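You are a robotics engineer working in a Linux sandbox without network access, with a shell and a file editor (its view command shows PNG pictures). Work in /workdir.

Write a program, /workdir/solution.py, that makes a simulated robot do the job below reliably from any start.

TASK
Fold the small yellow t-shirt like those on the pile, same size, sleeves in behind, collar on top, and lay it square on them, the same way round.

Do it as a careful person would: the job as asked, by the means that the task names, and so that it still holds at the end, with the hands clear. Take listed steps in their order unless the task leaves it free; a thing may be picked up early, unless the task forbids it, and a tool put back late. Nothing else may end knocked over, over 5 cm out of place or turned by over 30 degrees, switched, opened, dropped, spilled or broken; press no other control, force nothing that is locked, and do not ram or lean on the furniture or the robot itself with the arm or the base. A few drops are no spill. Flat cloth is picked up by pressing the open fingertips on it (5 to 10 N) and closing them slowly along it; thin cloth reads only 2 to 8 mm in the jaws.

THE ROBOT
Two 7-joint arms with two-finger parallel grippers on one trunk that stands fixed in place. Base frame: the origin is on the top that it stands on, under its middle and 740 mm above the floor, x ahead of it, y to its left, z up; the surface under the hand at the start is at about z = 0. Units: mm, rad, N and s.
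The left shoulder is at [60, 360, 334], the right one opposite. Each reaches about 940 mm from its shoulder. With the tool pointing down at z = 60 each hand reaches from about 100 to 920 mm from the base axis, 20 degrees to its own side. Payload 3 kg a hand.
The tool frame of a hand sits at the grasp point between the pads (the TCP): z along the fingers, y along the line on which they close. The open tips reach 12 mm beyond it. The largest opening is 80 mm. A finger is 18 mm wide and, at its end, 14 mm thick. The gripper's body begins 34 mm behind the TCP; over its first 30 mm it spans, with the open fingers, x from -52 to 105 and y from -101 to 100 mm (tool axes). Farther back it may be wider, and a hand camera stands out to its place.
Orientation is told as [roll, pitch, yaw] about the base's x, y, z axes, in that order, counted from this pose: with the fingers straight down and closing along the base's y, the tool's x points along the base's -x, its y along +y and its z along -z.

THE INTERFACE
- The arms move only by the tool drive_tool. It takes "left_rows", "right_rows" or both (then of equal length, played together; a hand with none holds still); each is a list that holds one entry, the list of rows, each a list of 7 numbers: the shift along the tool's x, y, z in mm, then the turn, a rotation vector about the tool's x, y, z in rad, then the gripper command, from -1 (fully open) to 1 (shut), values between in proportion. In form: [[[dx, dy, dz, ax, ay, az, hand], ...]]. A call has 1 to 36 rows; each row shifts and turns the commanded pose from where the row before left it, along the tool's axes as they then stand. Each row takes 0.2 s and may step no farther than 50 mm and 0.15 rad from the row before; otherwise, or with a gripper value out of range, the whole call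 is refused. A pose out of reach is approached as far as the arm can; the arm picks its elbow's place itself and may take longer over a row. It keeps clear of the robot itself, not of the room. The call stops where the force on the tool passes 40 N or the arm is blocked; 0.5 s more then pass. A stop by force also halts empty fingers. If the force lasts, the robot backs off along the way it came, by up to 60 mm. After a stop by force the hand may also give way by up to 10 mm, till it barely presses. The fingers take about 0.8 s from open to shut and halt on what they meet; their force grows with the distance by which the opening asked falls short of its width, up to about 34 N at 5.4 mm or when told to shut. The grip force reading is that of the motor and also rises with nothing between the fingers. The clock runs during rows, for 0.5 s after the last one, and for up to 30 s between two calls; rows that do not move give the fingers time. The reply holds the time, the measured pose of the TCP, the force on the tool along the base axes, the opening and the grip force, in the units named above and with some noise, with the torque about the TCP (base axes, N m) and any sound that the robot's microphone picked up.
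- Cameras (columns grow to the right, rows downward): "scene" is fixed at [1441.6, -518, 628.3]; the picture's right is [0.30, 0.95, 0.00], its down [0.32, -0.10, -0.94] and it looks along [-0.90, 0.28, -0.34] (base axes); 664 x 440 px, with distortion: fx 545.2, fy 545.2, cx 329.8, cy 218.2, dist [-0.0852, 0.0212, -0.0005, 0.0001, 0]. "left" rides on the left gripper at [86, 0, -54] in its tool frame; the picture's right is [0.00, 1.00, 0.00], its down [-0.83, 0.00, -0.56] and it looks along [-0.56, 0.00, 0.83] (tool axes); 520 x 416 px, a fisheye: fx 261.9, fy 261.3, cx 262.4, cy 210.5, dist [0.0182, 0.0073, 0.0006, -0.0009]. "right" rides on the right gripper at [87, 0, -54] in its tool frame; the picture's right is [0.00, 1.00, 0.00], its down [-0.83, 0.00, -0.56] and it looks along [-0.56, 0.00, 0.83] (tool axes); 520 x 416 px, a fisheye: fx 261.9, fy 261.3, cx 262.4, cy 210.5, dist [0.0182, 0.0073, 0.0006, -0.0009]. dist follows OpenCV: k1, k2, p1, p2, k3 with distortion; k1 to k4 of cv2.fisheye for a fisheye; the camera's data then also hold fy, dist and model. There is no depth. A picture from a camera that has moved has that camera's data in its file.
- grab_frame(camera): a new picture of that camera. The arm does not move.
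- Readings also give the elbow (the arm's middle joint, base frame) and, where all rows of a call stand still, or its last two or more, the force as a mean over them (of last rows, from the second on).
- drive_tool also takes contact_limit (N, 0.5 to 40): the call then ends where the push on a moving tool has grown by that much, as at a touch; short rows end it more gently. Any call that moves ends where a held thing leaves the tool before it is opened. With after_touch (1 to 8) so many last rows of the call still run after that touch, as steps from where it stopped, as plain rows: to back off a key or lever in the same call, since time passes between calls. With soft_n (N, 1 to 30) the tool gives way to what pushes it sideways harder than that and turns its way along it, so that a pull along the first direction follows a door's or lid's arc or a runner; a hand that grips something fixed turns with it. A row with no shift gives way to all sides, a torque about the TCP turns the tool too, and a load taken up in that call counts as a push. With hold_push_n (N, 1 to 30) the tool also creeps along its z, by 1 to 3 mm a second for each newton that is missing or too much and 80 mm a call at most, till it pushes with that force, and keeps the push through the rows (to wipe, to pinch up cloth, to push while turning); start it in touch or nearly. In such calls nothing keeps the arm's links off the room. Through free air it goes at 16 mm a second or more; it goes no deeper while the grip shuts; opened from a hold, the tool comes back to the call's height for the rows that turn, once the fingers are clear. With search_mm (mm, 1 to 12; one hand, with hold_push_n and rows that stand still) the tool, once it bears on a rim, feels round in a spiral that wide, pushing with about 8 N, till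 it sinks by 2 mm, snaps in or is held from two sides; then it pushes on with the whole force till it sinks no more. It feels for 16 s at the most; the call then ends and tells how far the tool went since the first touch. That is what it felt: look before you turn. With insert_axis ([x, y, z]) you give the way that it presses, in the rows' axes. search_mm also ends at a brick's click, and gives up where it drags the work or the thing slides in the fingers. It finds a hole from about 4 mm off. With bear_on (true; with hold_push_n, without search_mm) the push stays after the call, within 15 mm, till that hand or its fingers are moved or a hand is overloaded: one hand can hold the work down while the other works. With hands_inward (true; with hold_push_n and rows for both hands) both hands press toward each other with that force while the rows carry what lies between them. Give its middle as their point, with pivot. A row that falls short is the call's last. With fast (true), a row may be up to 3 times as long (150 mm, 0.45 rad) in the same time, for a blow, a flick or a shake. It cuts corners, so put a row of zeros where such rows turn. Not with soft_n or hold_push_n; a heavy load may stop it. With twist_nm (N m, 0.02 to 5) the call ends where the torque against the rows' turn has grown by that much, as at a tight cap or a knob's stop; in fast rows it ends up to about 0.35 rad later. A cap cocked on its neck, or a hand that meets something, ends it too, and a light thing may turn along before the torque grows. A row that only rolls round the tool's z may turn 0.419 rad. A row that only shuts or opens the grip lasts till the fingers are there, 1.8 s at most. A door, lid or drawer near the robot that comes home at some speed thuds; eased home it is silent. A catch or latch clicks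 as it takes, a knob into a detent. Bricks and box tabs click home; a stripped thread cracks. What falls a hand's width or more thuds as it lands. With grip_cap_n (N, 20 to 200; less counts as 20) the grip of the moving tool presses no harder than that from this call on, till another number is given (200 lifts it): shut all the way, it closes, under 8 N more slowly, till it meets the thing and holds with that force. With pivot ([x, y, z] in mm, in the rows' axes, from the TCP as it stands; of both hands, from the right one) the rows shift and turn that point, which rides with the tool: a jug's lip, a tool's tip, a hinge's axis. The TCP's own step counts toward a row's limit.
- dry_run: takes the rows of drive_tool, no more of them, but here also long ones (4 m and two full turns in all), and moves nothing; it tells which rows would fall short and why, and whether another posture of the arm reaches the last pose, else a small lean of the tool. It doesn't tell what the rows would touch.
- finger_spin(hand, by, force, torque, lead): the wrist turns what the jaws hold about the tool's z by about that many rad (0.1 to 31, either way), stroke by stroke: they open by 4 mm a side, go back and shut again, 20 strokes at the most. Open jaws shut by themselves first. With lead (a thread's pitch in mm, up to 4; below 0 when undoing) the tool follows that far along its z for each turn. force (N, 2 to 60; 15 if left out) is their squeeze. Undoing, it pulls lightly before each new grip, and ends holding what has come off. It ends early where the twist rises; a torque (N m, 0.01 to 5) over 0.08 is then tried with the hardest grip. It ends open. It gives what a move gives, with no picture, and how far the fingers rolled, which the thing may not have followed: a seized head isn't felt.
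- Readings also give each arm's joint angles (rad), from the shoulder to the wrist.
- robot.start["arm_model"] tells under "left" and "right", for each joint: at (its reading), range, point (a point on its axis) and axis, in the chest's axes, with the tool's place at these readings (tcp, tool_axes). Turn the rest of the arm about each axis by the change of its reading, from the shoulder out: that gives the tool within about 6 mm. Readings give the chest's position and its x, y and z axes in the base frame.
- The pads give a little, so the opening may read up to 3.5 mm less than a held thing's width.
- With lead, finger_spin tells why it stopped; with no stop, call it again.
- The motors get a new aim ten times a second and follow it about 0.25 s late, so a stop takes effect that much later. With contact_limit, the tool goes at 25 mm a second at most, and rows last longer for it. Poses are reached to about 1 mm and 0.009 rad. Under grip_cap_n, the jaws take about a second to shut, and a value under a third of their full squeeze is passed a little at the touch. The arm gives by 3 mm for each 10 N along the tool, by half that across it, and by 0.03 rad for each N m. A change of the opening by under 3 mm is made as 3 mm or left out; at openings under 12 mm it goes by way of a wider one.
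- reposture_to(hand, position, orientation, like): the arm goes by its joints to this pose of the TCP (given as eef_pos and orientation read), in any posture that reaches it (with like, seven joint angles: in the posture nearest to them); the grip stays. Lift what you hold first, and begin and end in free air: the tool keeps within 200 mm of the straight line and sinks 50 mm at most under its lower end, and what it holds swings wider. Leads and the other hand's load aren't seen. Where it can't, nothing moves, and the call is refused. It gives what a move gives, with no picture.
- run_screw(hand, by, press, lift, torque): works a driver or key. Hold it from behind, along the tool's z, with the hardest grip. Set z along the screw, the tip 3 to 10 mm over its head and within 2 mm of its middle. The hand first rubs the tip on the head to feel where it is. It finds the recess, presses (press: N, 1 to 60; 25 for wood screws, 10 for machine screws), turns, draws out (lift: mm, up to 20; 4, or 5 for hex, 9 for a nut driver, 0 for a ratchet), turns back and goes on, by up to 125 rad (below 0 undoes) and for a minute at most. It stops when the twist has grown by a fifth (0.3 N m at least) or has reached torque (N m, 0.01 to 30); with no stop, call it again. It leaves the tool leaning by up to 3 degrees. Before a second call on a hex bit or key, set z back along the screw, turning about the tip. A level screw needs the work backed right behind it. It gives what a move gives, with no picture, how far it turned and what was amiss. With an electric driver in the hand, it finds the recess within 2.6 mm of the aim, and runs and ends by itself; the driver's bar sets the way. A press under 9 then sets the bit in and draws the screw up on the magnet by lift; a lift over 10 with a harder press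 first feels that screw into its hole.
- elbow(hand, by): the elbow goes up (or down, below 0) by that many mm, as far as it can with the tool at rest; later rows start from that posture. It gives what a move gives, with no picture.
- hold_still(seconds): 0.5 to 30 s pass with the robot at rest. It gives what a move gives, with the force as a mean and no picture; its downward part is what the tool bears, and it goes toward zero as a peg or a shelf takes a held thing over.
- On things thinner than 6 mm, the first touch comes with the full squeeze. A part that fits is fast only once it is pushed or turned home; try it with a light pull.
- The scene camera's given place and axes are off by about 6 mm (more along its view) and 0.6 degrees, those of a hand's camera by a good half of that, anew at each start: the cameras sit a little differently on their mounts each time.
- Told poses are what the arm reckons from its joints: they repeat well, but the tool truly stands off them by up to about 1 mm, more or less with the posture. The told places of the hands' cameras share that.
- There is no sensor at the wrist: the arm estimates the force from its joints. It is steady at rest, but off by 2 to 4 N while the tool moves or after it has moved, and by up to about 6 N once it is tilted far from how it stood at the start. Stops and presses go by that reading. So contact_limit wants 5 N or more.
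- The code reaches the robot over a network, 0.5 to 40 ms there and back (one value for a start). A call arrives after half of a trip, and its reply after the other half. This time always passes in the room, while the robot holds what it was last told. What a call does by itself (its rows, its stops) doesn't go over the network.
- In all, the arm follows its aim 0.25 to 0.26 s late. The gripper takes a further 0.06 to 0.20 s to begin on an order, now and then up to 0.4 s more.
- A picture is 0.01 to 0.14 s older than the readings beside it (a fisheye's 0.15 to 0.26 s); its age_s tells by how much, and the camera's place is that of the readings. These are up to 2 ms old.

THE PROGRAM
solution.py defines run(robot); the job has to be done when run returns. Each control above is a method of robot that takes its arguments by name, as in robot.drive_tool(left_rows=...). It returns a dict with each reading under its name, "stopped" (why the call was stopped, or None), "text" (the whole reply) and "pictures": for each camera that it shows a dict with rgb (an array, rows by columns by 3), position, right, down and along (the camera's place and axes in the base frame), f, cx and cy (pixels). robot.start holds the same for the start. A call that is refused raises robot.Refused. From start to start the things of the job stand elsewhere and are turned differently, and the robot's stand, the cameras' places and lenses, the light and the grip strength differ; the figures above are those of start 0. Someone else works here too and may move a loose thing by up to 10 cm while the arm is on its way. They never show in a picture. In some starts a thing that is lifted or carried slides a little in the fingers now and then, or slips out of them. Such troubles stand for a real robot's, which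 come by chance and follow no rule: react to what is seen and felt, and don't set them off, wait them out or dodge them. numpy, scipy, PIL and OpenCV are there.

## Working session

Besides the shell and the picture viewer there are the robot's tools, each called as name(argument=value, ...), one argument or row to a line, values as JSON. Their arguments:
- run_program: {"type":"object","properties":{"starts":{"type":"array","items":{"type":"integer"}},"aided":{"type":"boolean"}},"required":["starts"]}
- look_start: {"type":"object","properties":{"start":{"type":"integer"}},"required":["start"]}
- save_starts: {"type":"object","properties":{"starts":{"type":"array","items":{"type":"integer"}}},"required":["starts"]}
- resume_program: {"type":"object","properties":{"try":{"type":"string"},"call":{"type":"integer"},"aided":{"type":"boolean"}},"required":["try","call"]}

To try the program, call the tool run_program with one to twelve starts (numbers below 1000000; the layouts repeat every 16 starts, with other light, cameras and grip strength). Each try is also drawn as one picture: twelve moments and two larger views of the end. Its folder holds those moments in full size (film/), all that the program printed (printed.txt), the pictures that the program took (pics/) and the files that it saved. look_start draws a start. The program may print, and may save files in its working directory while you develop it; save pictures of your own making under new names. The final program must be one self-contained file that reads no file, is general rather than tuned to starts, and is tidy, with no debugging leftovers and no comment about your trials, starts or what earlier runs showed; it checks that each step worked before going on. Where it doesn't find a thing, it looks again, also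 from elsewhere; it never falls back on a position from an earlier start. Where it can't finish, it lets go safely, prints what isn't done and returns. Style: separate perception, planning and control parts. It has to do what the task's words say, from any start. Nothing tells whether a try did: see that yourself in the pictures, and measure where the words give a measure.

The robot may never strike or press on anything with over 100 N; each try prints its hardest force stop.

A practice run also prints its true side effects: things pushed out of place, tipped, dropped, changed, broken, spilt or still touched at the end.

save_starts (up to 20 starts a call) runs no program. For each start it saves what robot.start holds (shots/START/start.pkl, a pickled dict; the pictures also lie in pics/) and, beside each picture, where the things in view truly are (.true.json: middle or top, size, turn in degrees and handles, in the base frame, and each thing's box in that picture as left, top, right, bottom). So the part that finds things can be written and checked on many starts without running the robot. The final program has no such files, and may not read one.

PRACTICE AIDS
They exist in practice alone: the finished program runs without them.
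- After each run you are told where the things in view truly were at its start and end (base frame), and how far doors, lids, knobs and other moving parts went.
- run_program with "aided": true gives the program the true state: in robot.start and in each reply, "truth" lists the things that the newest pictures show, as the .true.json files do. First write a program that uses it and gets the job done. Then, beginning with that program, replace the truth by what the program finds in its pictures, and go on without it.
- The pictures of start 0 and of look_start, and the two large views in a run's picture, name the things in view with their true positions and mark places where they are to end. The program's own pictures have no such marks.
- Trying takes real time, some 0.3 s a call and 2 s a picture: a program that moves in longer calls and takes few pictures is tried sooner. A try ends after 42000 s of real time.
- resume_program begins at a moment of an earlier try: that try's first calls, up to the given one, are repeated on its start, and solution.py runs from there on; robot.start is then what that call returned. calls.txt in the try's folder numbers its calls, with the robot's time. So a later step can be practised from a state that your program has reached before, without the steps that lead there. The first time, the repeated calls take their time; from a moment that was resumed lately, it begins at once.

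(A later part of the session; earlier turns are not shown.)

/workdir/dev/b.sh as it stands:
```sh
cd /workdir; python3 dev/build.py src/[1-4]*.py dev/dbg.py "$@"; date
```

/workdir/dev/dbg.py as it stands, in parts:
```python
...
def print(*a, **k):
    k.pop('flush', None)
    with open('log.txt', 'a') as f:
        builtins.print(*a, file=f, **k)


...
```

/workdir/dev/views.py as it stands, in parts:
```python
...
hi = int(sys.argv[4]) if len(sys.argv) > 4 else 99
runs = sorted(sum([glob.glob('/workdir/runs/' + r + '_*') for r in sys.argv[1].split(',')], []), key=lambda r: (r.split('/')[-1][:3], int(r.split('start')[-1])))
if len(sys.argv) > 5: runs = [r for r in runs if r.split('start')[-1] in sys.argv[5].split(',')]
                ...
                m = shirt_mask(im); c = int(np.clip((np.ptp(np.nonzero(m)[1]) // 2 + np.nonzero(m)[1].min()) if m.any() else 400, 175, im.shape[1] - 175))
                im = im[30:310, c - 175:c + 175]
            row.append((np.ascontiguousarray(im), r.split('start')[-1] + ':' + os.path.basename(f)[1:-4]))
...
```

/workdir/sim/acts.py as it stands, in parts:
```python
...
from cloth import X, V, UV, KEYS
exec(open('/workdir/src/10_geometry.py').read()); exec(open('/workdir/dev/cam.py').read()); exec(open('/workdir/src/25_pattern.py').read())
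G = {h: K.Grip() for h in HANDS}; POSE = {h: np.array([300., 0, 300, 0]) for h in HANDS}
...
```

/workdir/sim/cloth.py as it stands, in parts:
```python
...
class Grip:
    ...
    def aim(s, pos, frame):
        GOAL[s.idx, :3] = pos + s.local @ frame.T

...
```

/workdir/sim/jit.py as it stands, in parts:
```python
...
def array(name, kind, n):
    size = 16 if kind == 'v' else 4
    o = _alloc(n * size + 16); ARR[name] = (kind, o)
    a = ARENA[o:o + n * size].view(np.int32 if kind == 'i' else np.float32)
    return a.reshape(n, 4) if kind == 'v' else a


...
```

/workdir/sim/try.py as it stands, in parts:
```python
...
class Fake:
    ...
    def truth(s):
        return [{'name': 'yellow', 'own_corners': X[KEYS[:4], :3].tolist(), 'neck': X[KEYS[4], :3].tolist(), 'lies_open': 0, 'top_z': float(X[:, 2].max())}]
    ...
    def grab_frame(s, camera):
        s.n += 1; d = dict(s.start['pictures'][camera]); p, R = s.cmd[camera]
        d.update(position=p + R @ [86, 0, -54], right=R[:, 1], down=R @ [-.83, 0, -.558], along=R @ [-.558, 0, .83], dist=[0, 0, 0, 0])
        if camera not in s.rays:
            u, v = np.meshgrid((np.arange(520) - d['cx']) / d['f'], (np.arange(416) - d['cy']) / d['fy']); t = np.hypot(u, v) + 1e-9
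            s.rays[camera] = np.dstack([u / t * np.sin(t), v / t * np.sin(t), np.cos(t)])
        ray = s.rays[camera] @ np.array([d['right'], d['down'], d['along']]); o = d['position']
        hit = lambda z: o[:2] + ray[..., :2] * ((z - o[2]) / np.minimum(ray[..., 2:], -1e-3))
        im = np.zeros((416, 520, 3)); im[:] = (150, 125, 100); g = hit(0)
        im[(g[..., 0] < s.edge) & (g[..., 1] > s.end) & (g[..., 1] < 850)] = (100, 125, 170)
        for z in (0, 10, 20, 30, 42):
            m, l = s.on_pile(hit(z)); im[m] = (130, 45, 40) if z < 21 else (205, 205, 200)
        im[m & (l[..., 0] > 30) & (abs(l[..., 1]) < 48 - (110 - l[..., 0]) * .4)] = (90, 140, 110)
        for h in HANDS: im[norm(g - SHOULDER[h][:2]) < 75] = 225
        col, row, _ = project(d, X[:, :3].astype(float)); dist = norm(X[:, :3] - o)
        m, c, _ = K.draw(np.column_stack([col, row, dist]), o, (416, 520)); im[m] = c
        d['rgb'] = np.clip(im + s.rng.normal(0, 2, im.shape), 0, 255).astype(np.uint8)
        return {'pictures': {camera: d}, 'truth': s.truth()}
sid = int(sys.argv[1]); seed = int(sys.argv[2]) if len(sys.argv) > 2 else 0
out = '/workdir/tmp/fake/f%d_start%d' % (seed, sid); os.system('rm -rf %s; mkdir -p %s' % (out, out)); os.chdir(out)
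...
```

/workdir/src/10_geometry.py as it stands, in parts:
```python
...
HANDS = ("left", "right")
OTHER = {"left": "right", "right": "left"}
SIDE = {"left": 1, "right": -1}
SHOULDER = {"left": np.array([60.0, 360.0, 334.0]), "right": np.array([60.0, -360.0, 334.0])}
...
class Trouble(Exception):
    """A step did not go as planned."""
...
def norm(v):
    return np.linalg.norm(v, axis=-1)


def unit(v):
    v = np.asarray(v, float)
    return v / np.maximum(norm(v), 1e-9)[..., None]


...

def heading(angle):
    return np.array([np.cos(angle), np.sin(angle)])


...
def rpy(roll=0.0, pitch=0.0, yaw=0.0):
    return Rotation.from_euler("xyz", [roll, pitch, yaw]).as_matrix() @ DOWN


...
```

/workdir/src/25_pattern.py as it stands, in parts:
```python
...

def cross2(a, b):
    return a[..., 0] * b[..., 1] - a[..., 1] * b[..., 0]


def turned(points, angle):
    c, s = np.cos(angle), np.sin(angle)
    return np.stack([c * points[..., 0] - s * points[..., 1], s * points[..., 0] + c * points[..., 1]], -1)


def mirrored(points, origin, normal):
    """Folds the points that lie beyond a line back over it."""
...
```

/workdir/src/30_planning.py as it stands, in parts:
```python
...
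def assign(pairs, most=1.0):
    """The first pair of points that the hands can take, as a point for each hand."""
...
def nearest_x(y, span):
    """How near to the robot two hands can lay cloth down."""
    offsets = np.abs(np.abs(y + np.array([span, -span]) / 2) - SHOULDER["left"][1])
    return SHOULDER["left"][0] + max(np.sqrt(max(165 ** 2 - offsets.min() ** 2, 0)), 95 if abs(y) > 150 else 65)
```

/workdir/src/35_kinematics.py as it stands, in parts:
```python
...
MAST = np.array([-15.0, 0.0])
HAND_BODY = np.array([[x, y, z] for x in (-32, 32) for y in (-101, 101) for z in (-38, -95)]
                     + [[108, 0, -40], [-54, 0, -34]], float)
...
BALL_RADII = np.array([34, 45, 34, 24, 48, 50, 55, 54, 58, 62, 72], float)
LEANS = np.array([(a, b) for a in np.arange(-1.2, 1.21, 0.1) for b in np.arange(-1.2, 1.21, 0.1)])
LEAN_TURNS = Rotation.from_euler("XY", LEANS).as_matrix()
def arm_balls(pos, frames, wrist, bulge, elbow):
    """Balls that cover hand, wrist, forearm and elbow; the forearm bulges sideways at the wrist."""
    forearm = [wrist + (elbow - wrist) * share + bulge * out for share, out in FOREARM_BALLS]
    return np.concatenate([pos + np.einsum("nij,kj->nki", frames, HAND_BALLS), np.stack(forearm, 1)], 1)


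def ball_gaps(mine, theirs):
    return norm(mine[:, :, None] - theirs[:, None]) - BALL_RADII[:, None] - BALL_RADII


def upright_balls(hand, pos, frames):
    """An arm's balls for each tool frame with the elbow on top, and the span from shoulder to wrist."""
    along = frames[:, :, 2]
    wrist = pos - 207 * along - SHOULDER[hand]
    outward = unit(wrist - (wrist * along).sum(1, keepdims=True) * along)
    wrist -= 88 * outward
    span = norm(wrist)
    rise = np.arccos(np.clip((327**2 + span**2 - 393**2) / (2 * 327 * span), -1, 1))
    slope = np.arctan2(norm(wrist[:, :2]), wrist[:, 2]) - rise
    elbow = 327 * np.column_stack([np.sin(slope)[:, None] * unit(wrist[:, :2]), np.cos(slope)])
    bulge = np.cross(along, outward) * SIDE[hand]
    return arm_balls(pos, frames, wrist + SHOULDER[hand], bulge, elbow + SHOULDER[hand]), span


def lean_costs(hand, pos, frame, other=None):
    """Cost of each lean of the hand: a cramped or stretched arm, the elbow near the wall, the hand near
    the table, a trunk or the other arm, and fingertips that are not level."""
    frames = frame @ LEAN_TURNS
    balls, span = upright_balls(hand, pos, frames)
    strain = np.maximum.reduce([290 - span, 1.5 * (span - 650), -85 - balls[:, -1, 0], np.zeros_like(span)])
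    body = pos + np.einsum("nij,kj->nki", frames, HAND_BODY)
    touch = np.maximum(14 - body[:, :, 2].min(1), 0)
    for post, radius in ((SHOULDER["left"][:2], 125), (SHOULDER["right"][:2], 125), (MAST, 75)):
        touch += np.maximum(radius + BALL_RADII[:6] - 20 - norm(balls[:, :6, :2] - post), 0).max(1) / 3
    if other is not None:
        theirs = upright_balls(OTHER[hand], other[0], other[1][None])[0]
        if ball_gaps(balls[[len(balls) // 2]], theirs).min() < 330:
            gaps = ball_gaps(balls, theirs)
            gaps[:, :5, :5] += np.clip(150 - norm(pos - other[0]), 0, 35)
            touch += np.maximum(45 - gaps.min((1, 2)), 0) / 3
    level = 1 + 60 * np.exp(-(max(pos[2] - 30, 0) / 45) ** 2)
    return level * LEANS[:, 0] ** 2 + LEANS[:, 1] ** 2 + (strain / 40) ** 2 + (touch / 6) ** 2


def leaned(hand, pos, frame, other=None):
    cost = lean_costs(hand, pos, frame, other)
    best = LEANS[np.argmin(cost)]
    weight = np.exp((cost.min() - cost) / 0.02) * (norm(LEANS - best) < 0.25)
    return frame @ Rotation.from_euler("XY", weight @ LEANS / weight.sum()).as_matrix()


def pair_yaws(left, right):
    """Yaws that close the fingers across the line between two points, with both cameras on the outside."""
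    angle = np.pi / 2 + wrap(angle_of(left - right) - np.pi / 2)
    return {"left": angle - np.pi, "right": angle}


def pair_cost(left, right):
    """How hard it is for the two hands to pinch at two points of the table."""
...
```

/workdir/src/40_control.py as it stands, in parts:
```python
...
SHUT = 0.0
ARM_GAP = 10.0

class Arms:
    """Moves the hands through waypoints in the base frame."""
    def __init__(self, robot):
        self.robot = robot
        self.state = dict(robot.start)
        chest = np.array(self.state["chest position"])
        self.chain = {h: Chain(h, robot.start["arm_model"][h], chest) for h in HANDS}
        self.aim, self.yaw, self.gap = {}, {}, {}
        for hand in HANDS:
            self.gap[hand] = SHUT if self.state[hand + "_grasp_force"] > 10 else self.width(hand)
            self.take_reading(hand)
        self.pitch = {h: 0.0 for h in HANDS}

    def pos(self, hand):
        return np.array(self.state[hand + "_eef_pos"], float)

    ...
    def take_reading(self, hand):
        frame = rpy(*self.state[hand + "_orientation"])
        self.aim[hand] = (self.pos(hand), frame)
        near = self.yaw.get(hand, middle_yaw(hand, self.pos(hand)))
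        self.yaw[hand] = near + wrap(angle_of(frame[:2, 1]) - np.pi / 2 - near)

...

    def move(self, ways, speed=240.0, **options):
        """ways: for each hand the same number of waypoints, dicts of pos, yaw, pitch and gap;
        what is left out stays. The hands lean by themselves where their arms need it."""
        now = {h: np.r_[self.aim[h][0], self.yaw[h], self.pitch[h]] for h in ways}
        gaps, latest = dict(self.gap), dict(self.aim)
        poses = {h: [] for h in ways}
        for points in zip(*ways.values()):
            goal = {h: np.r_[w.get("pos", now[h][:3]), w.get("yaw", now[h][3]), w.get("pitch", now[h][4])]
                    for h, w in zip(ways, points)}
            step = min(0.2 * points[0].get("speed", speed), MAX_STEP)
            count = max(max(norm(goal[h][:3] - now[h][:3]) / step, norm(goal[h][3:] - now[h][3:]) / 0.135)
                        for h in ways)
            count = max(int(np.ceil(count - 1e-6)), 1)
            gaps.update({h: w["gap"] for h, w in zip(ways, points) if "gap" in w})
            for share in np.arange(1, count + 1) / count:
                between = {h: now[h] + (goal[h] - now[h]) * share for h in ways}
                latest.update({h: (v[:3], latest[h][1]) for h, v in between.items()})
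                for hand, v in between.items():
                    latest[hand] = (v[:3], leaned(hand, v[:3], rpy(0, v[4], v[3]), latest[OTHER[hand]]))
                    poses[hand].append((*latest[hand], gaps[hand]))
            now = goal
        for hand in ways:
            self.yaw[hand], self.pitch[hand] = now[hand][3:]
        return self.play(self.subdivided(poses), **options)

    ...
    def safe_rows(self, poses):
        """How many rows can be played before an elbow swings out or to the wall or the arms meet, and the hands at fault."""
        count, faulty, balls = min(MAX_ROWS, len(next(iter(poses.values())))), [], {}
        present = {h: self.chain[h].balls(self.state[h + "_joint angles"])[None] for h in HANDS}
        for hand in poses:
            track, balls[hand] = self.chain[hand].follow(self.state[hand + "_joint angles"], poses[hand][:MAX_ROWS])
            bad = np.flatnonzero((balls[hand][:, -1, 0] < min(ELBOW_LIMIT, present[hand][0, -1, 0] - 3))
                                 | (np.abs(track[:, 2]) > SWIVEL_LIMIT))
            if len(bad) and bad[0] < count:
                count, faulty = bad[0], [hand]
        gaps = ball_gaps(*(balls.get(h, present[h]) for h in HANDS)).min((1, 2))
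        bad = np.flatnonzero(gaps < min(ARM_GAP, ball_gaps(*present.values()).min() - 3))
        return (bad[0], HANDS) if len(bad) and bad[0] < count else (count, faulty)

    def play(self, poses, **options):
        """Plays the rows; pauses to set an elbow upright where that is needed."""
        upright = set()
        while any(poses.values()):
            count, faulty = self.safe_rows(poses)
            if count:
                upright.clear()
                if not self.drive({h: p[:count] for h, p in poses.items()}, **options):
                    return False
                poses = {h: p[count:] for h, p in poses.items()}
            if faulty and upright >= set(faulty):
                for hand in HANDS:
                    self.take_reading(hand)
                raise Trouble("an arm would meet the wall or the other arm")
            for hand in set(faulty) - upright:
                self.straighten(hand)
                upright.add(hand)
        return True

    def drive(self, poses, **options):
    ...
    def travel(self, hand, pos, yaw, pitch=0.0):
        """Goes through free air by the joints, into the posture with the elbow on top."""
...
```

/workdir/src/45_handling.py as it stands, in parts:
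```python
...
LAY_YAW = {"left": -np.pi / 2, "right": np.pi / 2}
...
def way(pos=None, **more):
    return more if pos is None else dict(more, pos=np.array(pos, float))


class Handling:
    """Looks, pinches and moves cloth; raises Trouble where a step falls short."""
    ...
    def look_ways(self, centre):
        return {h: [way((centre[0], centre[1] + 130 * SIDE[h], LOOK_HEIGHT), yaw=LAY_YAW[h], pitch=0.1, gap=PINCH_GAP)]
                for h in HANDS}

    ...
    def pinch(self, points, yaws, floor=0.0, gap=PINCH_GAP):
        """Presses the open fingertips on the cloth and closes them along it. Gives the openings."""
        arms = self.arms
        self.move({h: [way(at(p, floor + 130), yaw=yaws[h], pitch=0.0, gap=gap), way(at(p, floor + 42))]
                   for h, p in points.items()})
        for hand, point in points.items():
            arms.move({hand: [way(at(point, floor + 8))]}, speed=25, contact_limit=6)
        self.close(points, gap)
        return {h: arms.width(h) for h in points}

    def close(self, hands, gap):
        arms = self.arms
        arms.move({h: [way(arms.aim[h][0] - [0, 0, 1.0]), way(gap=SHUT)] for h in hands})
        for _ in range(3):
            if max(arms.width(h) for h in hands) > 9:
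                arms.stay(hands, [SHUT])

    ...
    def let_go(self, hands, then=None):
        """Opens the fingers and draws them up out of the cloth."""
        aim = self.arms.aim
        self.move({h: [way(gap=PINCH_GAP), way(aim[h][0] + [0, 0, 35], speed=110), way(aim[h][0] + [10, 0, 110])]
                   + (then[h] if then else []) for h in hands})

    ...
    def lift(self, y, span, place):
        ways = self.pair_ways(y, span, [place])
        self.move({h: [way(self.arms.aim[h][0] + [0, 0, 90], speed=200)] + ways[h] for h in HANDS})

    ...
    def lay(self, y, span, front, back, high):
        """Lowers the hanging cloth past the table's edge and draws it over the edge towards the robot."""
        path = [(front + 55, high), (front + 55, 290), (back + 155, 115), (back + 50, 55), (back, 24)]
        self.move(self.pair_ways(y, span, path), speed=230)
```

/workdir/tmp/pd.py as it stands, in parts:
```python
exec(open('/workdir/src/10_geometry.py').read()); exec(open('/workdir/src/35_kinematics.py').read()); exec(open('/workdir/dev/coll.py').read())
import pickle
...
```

```bash
cd /workdir; python3 - <<'E'
s=open('sim/try.py').read()
s=s.replace("        s.n += 1; d = dict(s.start['pictures'][camera])","        if camera == 'scene': s.n += 1; return {'pictures': s.start['pictures'], 'truth': s.truth()}\n        s.n += 1; d = dict(s.start['pictures'][camera])")
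open('sim/try.py','w').write(s)
s=open('dev/views.py').read()
s=s.replace("glob.glob('/workdir/runs/' + r + '_*')","glob.glob(('/workdir/tmp/fake/' if r[0] == 'f' else '/workdir/runs/') + r + '_*')")
s=s.replace("im = im[30:310, c - 175:c + 175]","im = im[50:295, c - 150:c + 150]")
open('dev/views.py','w').write(s)
E
cd sim; for s in 8 15 0 2 12 4; do echo == $s; LAYERS=1 python3 try.py $s 1 2>&1 | tail -8 | cut -c1-170; grep -E "TROUBLE|no grips|~" ../tmp/fake/f1_start$s/log.txt; done; cd ..; python3 dev/views.py f1 0.62 2 8
```

```text
== 8
call 21 drive [ 222. -269.   24.] [ 222. -391.   24.] ['right joints [ 0.67  0.2  -0.79  3.04  1.23  0.55 -2.9 ]']
call 22 drive [ 222. -269.   50.] [ 222. -391.   50.] ['right joints [ 0.53  0.15 -0.99  3.01  0.9   0.86 -2.85]', 'clear 19 Rown']
call 23 elbow [ 222. -269.   50.] [ 222. -391.   50.] ['right joints [-0.52  0.07 -0.01  3.02  0.75  0.76 -2.75]']
call 37 drive [ 210. -231.   24.] [ 210. -429.   24.] ['right joints [-0.44  0.15 -0.07  3.04  0.78  0.51 -2.82]']
call 48 drive [ 430. -255.  480.] [ 430. -405.  480.] ['clear 19 Lwrist-Rwrist']
call 51 drive [ 219. -256.   24.] [ 219. -404.   24.] ['right SHORT 26', 'right joints [-0.31  0.12  0.03  3.04  0.96  0.4  -2.78]']
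calls 54 time 86 real 22
   ~ elbow right t 31.939999999999525 [-0.5, 0.1, -0.0, 3.0, 0.8, 0.8, -2.7]
no grips
== 15
Traceback (most recent call last):
  File "/workdir/sim/try.py", line 110, in <module>
    run(F); say('calls', F.n, 'time %.0f real %.0f' % (F.st['time_s'], time.time() - t0))
    ~~~^^^
  File "<string>", line 942, in run
  File "<string>", line 589, in move
  File "<string>", line 632, in play
Trouble: an arm would meet the wall or the other arm
   ~ elbow right t 12.219999999999944 [1.1, 0.0, 0.0, 1.8, -0.0, 1.4, -0.5]
   ~ elbow left t 23.599999999999735 [0.1, 0.2, -0.0, 2.8, 0.8, 0.7, -2.9]
   ~ elbow left t 32.33999999999958 [1.0, 0.0, 0.0, 2.8, 0.2, 0.4, -0.8]
   ~ elbow right t 33.83999999999958 [1.0, 0.0, -0.0, 2.8, 0.6, 0.4, -1.1]
TROUBLE an arm would meet the wall or the other arm
   ~ elbow left t 58.859999999999076 [1.3, -0.0, -0.0, 2.9, 0.6, 0.5, -0.9]
   ~ elbow right t 60.359999999999076 [1.3, -0.1, 0.0, 3.0, -0.3, 0.4, 0.0]
TROUBLE an arm would meet the wall or the other arm
   ~ elbow left t 62.93999999999905 [1.2, -0.1, -0.0, 2.9, 0.6, 0.7, -0.9]
   ~ elbow right t 64.43999999999906 [1.3, -0.1, -0.0, 2.9, 0.5, 0.6, -0.7]
== 0
call 24 drive [ 340. -200.  430.] [ 340. -460.  430.] ['clear 14 Lwrist-Rshoulder']
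call 34 drive [ 430. -254.  480.] [ 430. -406.  480.] ['clear 6 Lwrist-Rshoulder']
call 37 drive [ 220. -259.   24.] [ 220. -401.   24.] ['right SHORT 30', 'right joints [-0.47  0.12  0.19  3.04  0.93  0.39 -2.75]']
call 38 drive [ 340. -200.  430.] [ 340. -460.  430.] ['clear 12 Lwrist-Rshoulder']
call 49 drive [ 171. -178.   24.] [ 171. -482.   24.] ['right joints [-0.72  0.14 -0.13  3.04  0.61  0.48 -3.02]']
call 64 drive [ 191. -199.   24.] [ 191. -461.   24.] ['right joints [-0.61  0.14 -0.09  3.04  0.76  0.48 -3.03]']
call 75 drive [ 204. -220.   24.] [ 204. -440.   24.] ['right SHORT 13', 'right joints [-0.68  0.14  0.09  3.04  0.84  0.46 -2.98]']
calls 78 time 127 real 31
   ~ elbow right t 33.1399999999995 [-0.7, 0.1, -0.0, 2.9, 0.5, 1.2, -2.6]
== 2
call 35 drive [302.  83.  86.] [229. -56.  86.] ['clear 18 Lwrist-Rwrist']
call 36 elbow [302.  83.  86.] [229. -56.  86.] ['clear 16 Lwrist-Rwrist']
call 37 elbow [302.  83.  86.] [229. -56.  86.] ['clear 16 Lwrist-Rwrist']
call 38 drive [302.  83. 200.] [229. -56. 200.] ['clear 16 Lwrist-Rlink7']
calls 50 time 52 real 5
   ~ elbow left t 14.099999999999904 [0.9, -0.0, -0.0, 2.8, 0.5, 0.4, -1.8]
   ~ elbow right t 15.599999999999904 [1.0, -0.1, 0.0, 2.8, 0.3, 0.6, -0.2]
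TROUBLE an arm would meet the wall or the other arm
   ~ elbow left t 22.219999999999796 [0.9, -0.0, 0.0, 2.8, 0.4, 0.3, -1.8]
   ~ elbow right t 23.719999999999796 [1.0, -0.1, -0.0, 2.8, 0.2, 0.6, -0.1]
TROUBLE an arm would meet the wall or the other arm
   ~ elbow left t 30.339999999999687 [0.9, -0.0, 0.0, 2.8, 0.5, 0.3, -1.8]
   ~ elbow right t 31.839999999999687 [1.0, -0.1, -0.0, 2.8, 0.3, 0.6, -0.1]
TROUBLE an arm would meet the wall or the other arm
   ~ elbow left t 38.65999999999958 [0.9, 0.1, 0.0, 2.8, 0.4, 0.3, -1.6]
   ~ elbow right t 40.15999999999958 [1.1, 0.0, -0.0, 2.8, -0.0, 0.4, -0.0]
TROUBLE an arm would meet the wall or the other arm
   ~ elbow left t 46.979999999999464 [0.9, -0.0, -0.0, 2.8, 0.4, 0.3, -1.8]
   ~ elbow right t 48.479999999999464 [1.0, -0.1, -0.0, 2.8, 0.2, 0.6, -0.1]
TROUBLE an arm would meet the wall or the other arm
== 12
call 29 drive [285.  11. 158.] [ 244. -140.  148.] ['left joints [ 0.92  0.29 -0.11  2.2  -2.69 -0.58  1.76]', 'clear 15 Lfore-Rlink7']
call 30 elbow [285.  11. 158.] [ 244. -140.  148.] ['left joints [ 0.82  0.29 -0.    2.19 -2.75 -0.58  1.81]', 'clear 10 Lfore-Rlink7']
call 38 drive [ 219. -256.   24.] [ 219. -404.   24.] ['right SHORT 24', 'right joints [-0.18  0.13 -0.08  3.04  0.99  0.42 -2.79]']
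call 39 drive [ 340. -200.  430.] [ 340. -460.  430.] ['clear 16 Lwrist-Rshoulder']
calls 41 time 55 real 11
   ~ elbow left t 30.459999999999557 [0.8, 0.4, 0.0, 2.3, -2.5, -0.3, 1.5]
   ~ elbow right t 31.959999999999557 [1.0, 0.2, 0.0, 2.8, -0.2, 0.4, -0.1]
   ~ elbow left t 34.93999999999953 [0.8, 0.3, -0.0, 2.2, -2.7, -0.6, 1.8]
   ~ elbow right t 38.93999999999953 [0.8, -0.2, -0.0, 2.8, 0.1, 0.9, -0.6]
   ~ elbow right t 46.87999999999939 [-0.2, -0.1, -0.0, 2.8, 0.3, 0.7, -2.0]
no grips
== 4
Traceback (most recent call last):
  File "/workdir/sim/try.py", line 110, in <module>
    run(F); say('calls', F.n, 'time %.0f real %.0f' % (F.st['time_s'], time.time() - t0))
    ~~~^^^
  File "<string>", line 942, in run
  File "<string>", line 589, in move
  File "<string>", line 632, in play
Trouble: an arm would meet the wall or the other arm
   ~ elbow left t 30.099999999999564 [1.3, -0.0, 0.0, 2.9, 0.4, 0.6, -0.7]
   ~ elbow right t 31.599999999999564 [1.3, -0.1, -0.0, 3.0, -0.3, 0.3, 0.0]
TROUBLE an arm would meet the wall or the other arm
   ~ elbow left t 33.77999999999955 [1.3, -0.0, -0.0, 2.9, 0.4, 0.6, -0.7]
   ~ elbow right t 35.27999999999955 [1.3, -0.1, -0.0, 3.0, 0.2, 0.3, -0.4]
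```

View /workdir/tmp/a.png

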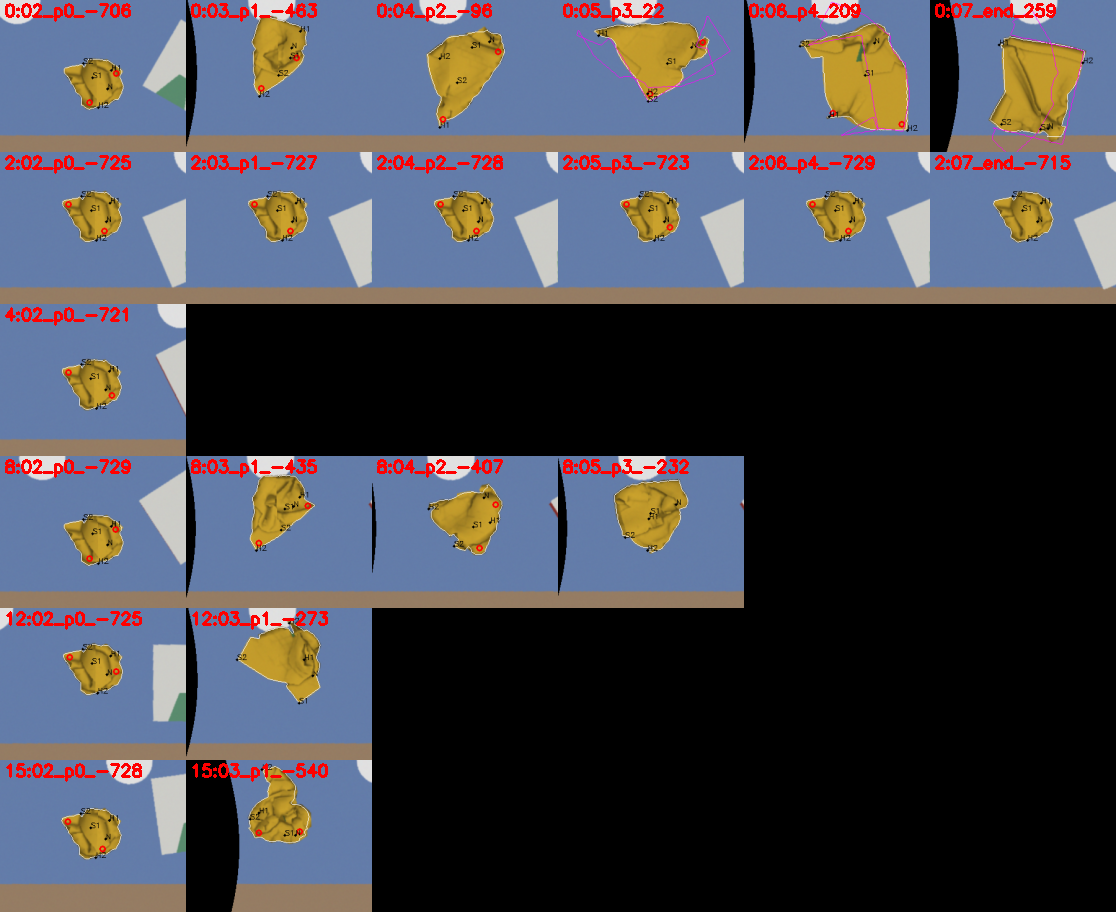

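```bash
cd /workdir; python3 - <<'E'
s=open('src/35_kinematics.py').read()
a=s.index('def upright_balls'); b=s.index('def pair_yaws')
s=s[:a]+'''def upright_balls(hand, pos, frames):
    """An arm's balls for each tool frame with the elbow on top, and how strained that posture is."""
    along = frames[:, :, 2]
    wrist = pos - 207 * along - SHOULDER[hand]
    outward = unit(wrist - (wrist * along).sum(1, keepdims=True) * along)
    wrist -= 88 * outward
    span, bearing = norm(wrist), unit(wrist[:, :2])
    rise = np.arccos(np.clip((327**2 + span**2 - 393**2) / (2 * 327 * span), -1, 1))
    slope = np.arctan2(norm(wrist[:, :2]), wrist[:, 2]) - rise
    elbow = 327 * np.column_stack([np.sin(slope)[:, None] * bearing, np.cos(slope)])
    forearm = np.arctan2(((wrist - elbow)[:, :2] * bearing).sum(1), (elbow - wrist)[:, 2]) - 0.212
    bend = forearm - np.arctan2((along[:, :2] * bearing).sum(1), -along[:, 2])
    skew = np.abs(cross2(bearing, along))       # a sideways lean twists a wrist that is nearly straight
    strain = np.maximum.reduce([295 - span, 1.5 * (span - 650), -85 - SHOULDER[hand][0] - elbow[:, 0],
                                300 * (skew - 0.7 * np.abs(bend) - 0.08), 200 * (-0.25 - bend), np.zeros_like(span)])
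    bulge = np.cross(along, outward) * SIDE[hand]
    return arm_balls(pos, frames, wrist + SHOULDER[hand], bulge, elbow + SHOULDER[hand]), strain


def lean_costs(hand, pos, frame, other=None, level=1.0):
    """Cost of each lean of the hand: a strained arm, the hand near the table, a trunk or the other arm,
    and fingertips that are not level."""
    frames = frame @ LEAN_TURNS
    balls, strain = upright_balls(hand, pos, frames)
    body = pos + np.einsum("nij,kj->nki", frames, HAND_BODY)
    touch = np.maximum(14 - body[:, :, 2].min(1), 0)
    for post, radius, count in ((SHOULDER[hand][:2], 105, 6), (SHOULDER[OTHER[hand]][:2], 135, 9), (MAST, 55, 9)):
        touch += np.maximum(radius + BALL_RADII[:count] - norm(balls[:, :count, :2] - post), 0).max(1) / 3
    if other is not None:
        theirs = upright_balls(OTHER[hand], other[0], other[1][None])[0]
        if ball_gaps(balls[[len(balls) // 2]], theirs).min() < 330:
            gaps = ball_gaps(balls, theirs)
            gaps[:, :6, :6] += np.clip(180 - norm(pos - other[0]), 20, 55)
            touch += np.maximum(65 - gaps.min((1, 2)), 0) / 4
    roll = 1 + 60 * level * np.exp(-(max(pos[2] - 30, 0) / 45) ** 2)
    return roll * LEANS[:, 0] ** 2 + LEANS[:, 1] ** 2 + (strain / 40) ** 2 + (touch / 6) ** 2


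def leaned(hand, pos, frame, other=None, level=1.0):
    cost = lean_costs(hand, pos, frame, other, level)
    best = LEANS[np.argmin(cost)]
    weight = np.exp((cost.min() - cost) / 0.02) * (norm(LEANS - best) < 0.25)
    return frame @ Rotation.from_euler("XY", weight @ LEANS / weight.sum()).as_matrix()


'''+s[b:]
open('src/35_kinematics.py','w').write(s)
s=open('src/25_pattern.py').read()
c='''def cross2(a, b):
    return a[..., 0] * b[..., 1] - a[..., 1] * b[..., 0]


def turned(points, angle):
    c, s = np.cos(angle), np.sin(angle)
    return np.stack([c * points[..., 0] - s * points[..., 1], s * points[..., 0] + c * points[..., 1]], -1)


'''
s=s.replace(c,''); open('src/25_pattern.py','w').write(s)
s=open('src/10_geometry.py').read(); s=s.replace('def heading(',c+'def heading('); open('src/10_geometry.py','w').write(s)
s=open('src/40_control.py').read()
s=s.replace("def move(self, ways, speed=240.0, **options):","def move(self, ways, speed=240.0, level=0.0, **options):")
s=s.replace("rpy(0, v[4], v[3]), latest[OTHER[hand]]))","rpy(0, v[4], v[3]), latest[OTHER[hand]], level))")
s=s.replace("what is left out stays. The hands lean by themselves where their arms need it.","what is left out stays. The hands lean by themselves where their arms need it; with level,\n        so that both fingertips meet the table together.")
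s=s.replace("return (bad[0], HANDS) if len(bad) and bad[0] < count else (count, faulty)","""if len(bad) and bad[0] < count:
            self.give_up("the arms would meet")
        return count, faulty""")
s=s.replace('''                for hand in HANDS:
                    self.take_reading(hand)
                raise Trouble("an arm would meet the wall or the other arm")
''','''                self.give_up("an elbow would meet the wall")
''')
s=s.replace('''    def play(self''','''    def give_up(self, why):
        for hand in HANDS:
            self.take_reading(hand)
        raise Trouble(why)

    def play(self''')
s=s.replace("ARM_GAP = 10.0","ARM_GAP = 0.0")
open('src/40_control.py','w').write(s)
s=open('src/45_handling.py').read()
s=s.replace("for h, p in points.items()})","for h, p in points.items()}, level=1)")
s=s.replace("speed=25, contact_limit=6)","speed=25, level=1, contact_limit=6)")
s=s.replace("arms.move({h: [way(arms.aim[h][0] - [0, 0, 1.0]), way(gap=SHUT)] for h in hands})","arms.drive({h: [(arms.aim[h][0] - [0, 0, 1.0], arms.aim[h][1], g) for g in (gap, SHUT)] for h in hands})")
open('src/45_handling.py','w').write(s)
s=open('src/30_planning.py').read()
s=s.replace("max(165 ** 2 -","max(185 ** 2 -")
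open('src/30_planning.py','w').write(s)
E
cat > tmp/pk.py <<'E'
import sys; sys.argv=['x','0']
src=open('/workdir/sim/try.py').read(); exec(src[:src.index("sid = int(sys.argv[1])")])
os.chdir('/workdir/tmp'); Fake.tick=lambda s,p,g: s.w.update(g)
F=Fake(0,0); Fake.floor=lambda s,p,R:16
notes=[]; say=lambda *a: notes.append(a)
A=Arms(F); H=Handling(A); rng=np.random.default_rng(3); n=0; t0=time.time()
while n<70:
    yw=rng.choice([0,-330]); mid=np.array([rng.uniform(280,440),yw+rng.uniform(-100,100) if n%3 else rng.uniform(-200,200)]); ang=rng.uniform(-.2,3.3); sep=rng.uniform(125,380)
    a,b=mid+heading(ang)*sep/2,mid-heading(ang)*sep/2
    if max(a[0],b[0])>470 or min(a[0],b[0])<190: continue
    g=assign([(a,b)],most=3); n+=1
    if not g: builtins.print('no',a.round(),b.round(),int(sep)); continue
    for h in HANDS: A.travel(h,H.look_ways((340,mid[1]))[h][0]['pos'],LAY_YAW[h],.1)
    notes.clear(); stage='pinch'; t=F.st['time_s']
    try:
        H.pinch(g,pair_yaws(**g)); stage='lift'; H.lift(yw,sep,(430,480)); stage='lay'; H.lay(yw,sep,497,nearest_x(yw,sep),440); H.let_go(HANDS,H.look_ways((340,yw))); stage='ok'
    except Trouble as e: stage+=' '+str(e)
    if stage!='ok' or notes: builtins.print('%.2f'%pair_cost(**g),g['left'].round(),g['right'].round(),int(sep),yw,stage,'%.0fs'%(F.st['time_s']-t),[(int(x[3][2]),[y[:40] for y in x[5]]) for x in notes][:2])
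builtins.print(time.time()-t0)
E
bash dev/b.sh dev/e13.py; LAYERS=1 python3 tmp/pk.py 2>&1 | cut -c1-210
```

```text
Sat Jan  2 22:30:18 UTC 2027
1.63 [298. 192.] [338.  49.] 149 -330 ok 2s [(16, ['clear 19 Llink7-Rwrist']), (15, ['clear 19 Llink7-Rwrist'])]
0.04 [378. 136.] [ 307. -129.] 274 0 ok 0s [(430, ['clear 16 Llink7-Rwrist'])]
no [ 227. -436.] [ 427. -423.] 201
0.03 [318. 108.] [252. -25.] 148 0 lay the arms would meet 0s []
0.35 [ 295. -323.] [ 419. -479.] 199 -330 ok 0s [(24, ['right joints [-0.41  0.16  0.    3.01  0'])]
no [ 193. -289.] [ 430. -499.] 316
no [ 440. -354.] [ 373. -484.] 146
0.44 [270.  62.] [359. -44.] 138 0 pinch the arms would meet 0s []
0.13 [259. 142.] [ 419. -106.] 295 0 ok 0s [(430, ['clear 9 Llink7-Rwrist'])]
no [ 382. -149.] [ 300. -347.] 213
0.01 [467.  13.] [205. -21.] 264 0 lay the arms would meet 0s [(16, ['right joints [ 0.6   0.4   0.37  2.64 -1']), (15, ['right joints [ 0.63  0.4   0.33  2.64 -1'])]
0.14 [311.   5.] [ 358. -196.] 206 -330 ok 0s [(24, ['right joints [-0.52  0.16  0.07  3.    0'])]
0.06 [395. 105.] [295. -39.] 175 0 lay the arms would meet 0s [(16, ['clear 16 Lwrist-Rwrist']), (16, ['clear 16 Lwrist-Rwrist'])]
no [ 394. -326.] [ 244. -475.] 211
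0.49 [238.  19.] [394.  10.] 157 -330 pinch the arms would meet 0s []
1.12 [ 307. -266.] [ 467. -240.] 161 -330 ok 0s [(42, ['clear -39 Lpole']), (16, ['clear -10 Lpole'])]
0.14 [396. 151.] [410.  24.] 127 0 pinch the arms would meet 0s []
0.10 [204.   0.] [376. -68.] 185 0 lay the arms would meet 2s [(42, ['left joints [ 0.3   0.4   0.71  2.63 -1.']), (16, ['left joints [ 0.33  0.51  0.67  2.58 -1.'])]
0.04 [280.  31.] [ 410. -125.] 203 0 lay the arms would meet 0s []
1.31 [ 384. -207.] [ 372. -338.] 131 -330 ok 0s [(24, ['right joints [-0.24  0.15  0.    3.01  0'])]
0.31 [406.  41.] [ 283. -225.] 293 0 ok 0s [(430, ['clear 5 Llink7-Rwrist'])]
0.01 [438. 223.] [212.  87.] 263 0 lay the arms would meet 0s []
0.84 [301. 100.] [456.  60.] 159 0 pinch the arms would meet 0s []
0.54 [248.  -3.] [420. -23.] 172 0 lay the arms would meet 0s [(42, ['left joints [ 0.39  0.38  0.56  2.58 -1.']), (16, ['left joints [ 0.49  0.46  0.45  2.53 -1.', 'clear 19 Lfore-Rwrist'])]
0.17 [330.  97.] [237. -32.] 159 0 pinch the arms would meet 0s []
2.95 [309. 179.] [414.  85.] 141 -330 pinch the arms would meet 0s []
0.31 [321. 220.] [307. -73.] 292 0 ok 0s [(430, ['clear 2 Llink7-Rwrist'])]
0.34 [ 369. -192.] [ 395. -374.] 183 -330 ok 0s [(24, ['right joints [-0.02  0.17 -0.3   3.    0'])]
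1.87 [355. -83.] [ 279. -278.] 209 0 lay the arms would meet 0s [(24, ['clear 10 Lwrist-Rwrist'])]
no [ 276. -341.] [ 431. -348.] 155
0.08 [376. 215.] [199. -40.] 310 0 ok 0s [(430, ['clear 3 Llink7-Rwrist'])]
0.03 [280.  42.] [329. -81.] 132 0 lay the arms would meet 0s []
1.72 [350.  21.] [ 226. -124.] 190 0 pinch the arms would meet 0s []
1.91 [443. -66.] [ 221. -235.] 279 -330 pinch the arms would meet 0s [(42, ['clear 18 Lwrist-Rlink7'])]
0.01 [196.  -6.] [ 391. -165.] 251 0 lay the arms would meet 0s []
0.33 [ 292. -258.] [ 404. -348.] 142 -330 ok 0s [(480, ['clear 12 Lpole']), (24, ['right joints [-0.16  0.16 -0.09  3.    0'])]
no [ 365. -227.] [ 263. -345.] 155
no [ 448. -242.] [ 197. -468.] 337
0.16 [352. 184.] [274. -13.] 212 0 lay the arms would meet 0s []
0.00 [328. 112.] [ 416. -173.] 297 0 ok 0s [(430, ['clear 18 Lwrist-Rwrist'])]
0.11 [378.  10.] [ 443. -113.] 139 0 lay the arms would meet 0s [(16, ['clear 17 Lwrist-Rwrist']), (480, ['clear 8 Lwrist-Rwrist'])]
0.52 [418.  24.] [300. -44.] 136 0 lay the arms would meet 2s [(42, ['clear 9 Lwrist-Rwrist']), (16, ['clear 14 Lwrist-Rwrist'])]
0.00 [446.  60.] [ 389. -124.] 192 0 lay the arms would meet 0s []
0.00 [451. 197.] [346. -35.] 254 0 lay the arms would meet 0s [(24, ['clear 18 Lwrist-Rwrist'])]
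0.14 [461. -29.] [ 403. -151.] 135 0 lay the arms would meet 0s []
0.09 [393. 144.] [424.  -0.] 147 0 pinch the arms would meet 0s []
0.86 [389.  55.] [231.  61.] 158 0 lay the arms would meet 0s [(42, ['right joints [ 0.82  0.39  0.29  2.47 -0']), (16, ['right joints [ 0.82  0.39  0.29  2.47 -0', 'clear 0 Lfore-Rfore'])]
0.07 [341. 106.] [380. -22.] 134 0 lay the arms would meet 0s [(16, ['clear 19 Lwrist-Rwrist']), (15, ['clear 19 Lwrist-Rwrist'])]
1.32 [449. -32.] [337. -90.] 125 -330 pinch the arms would meet 0s [(42, ['clear 12 Lwrist-Rwrist'])]
75.0856020450592
```

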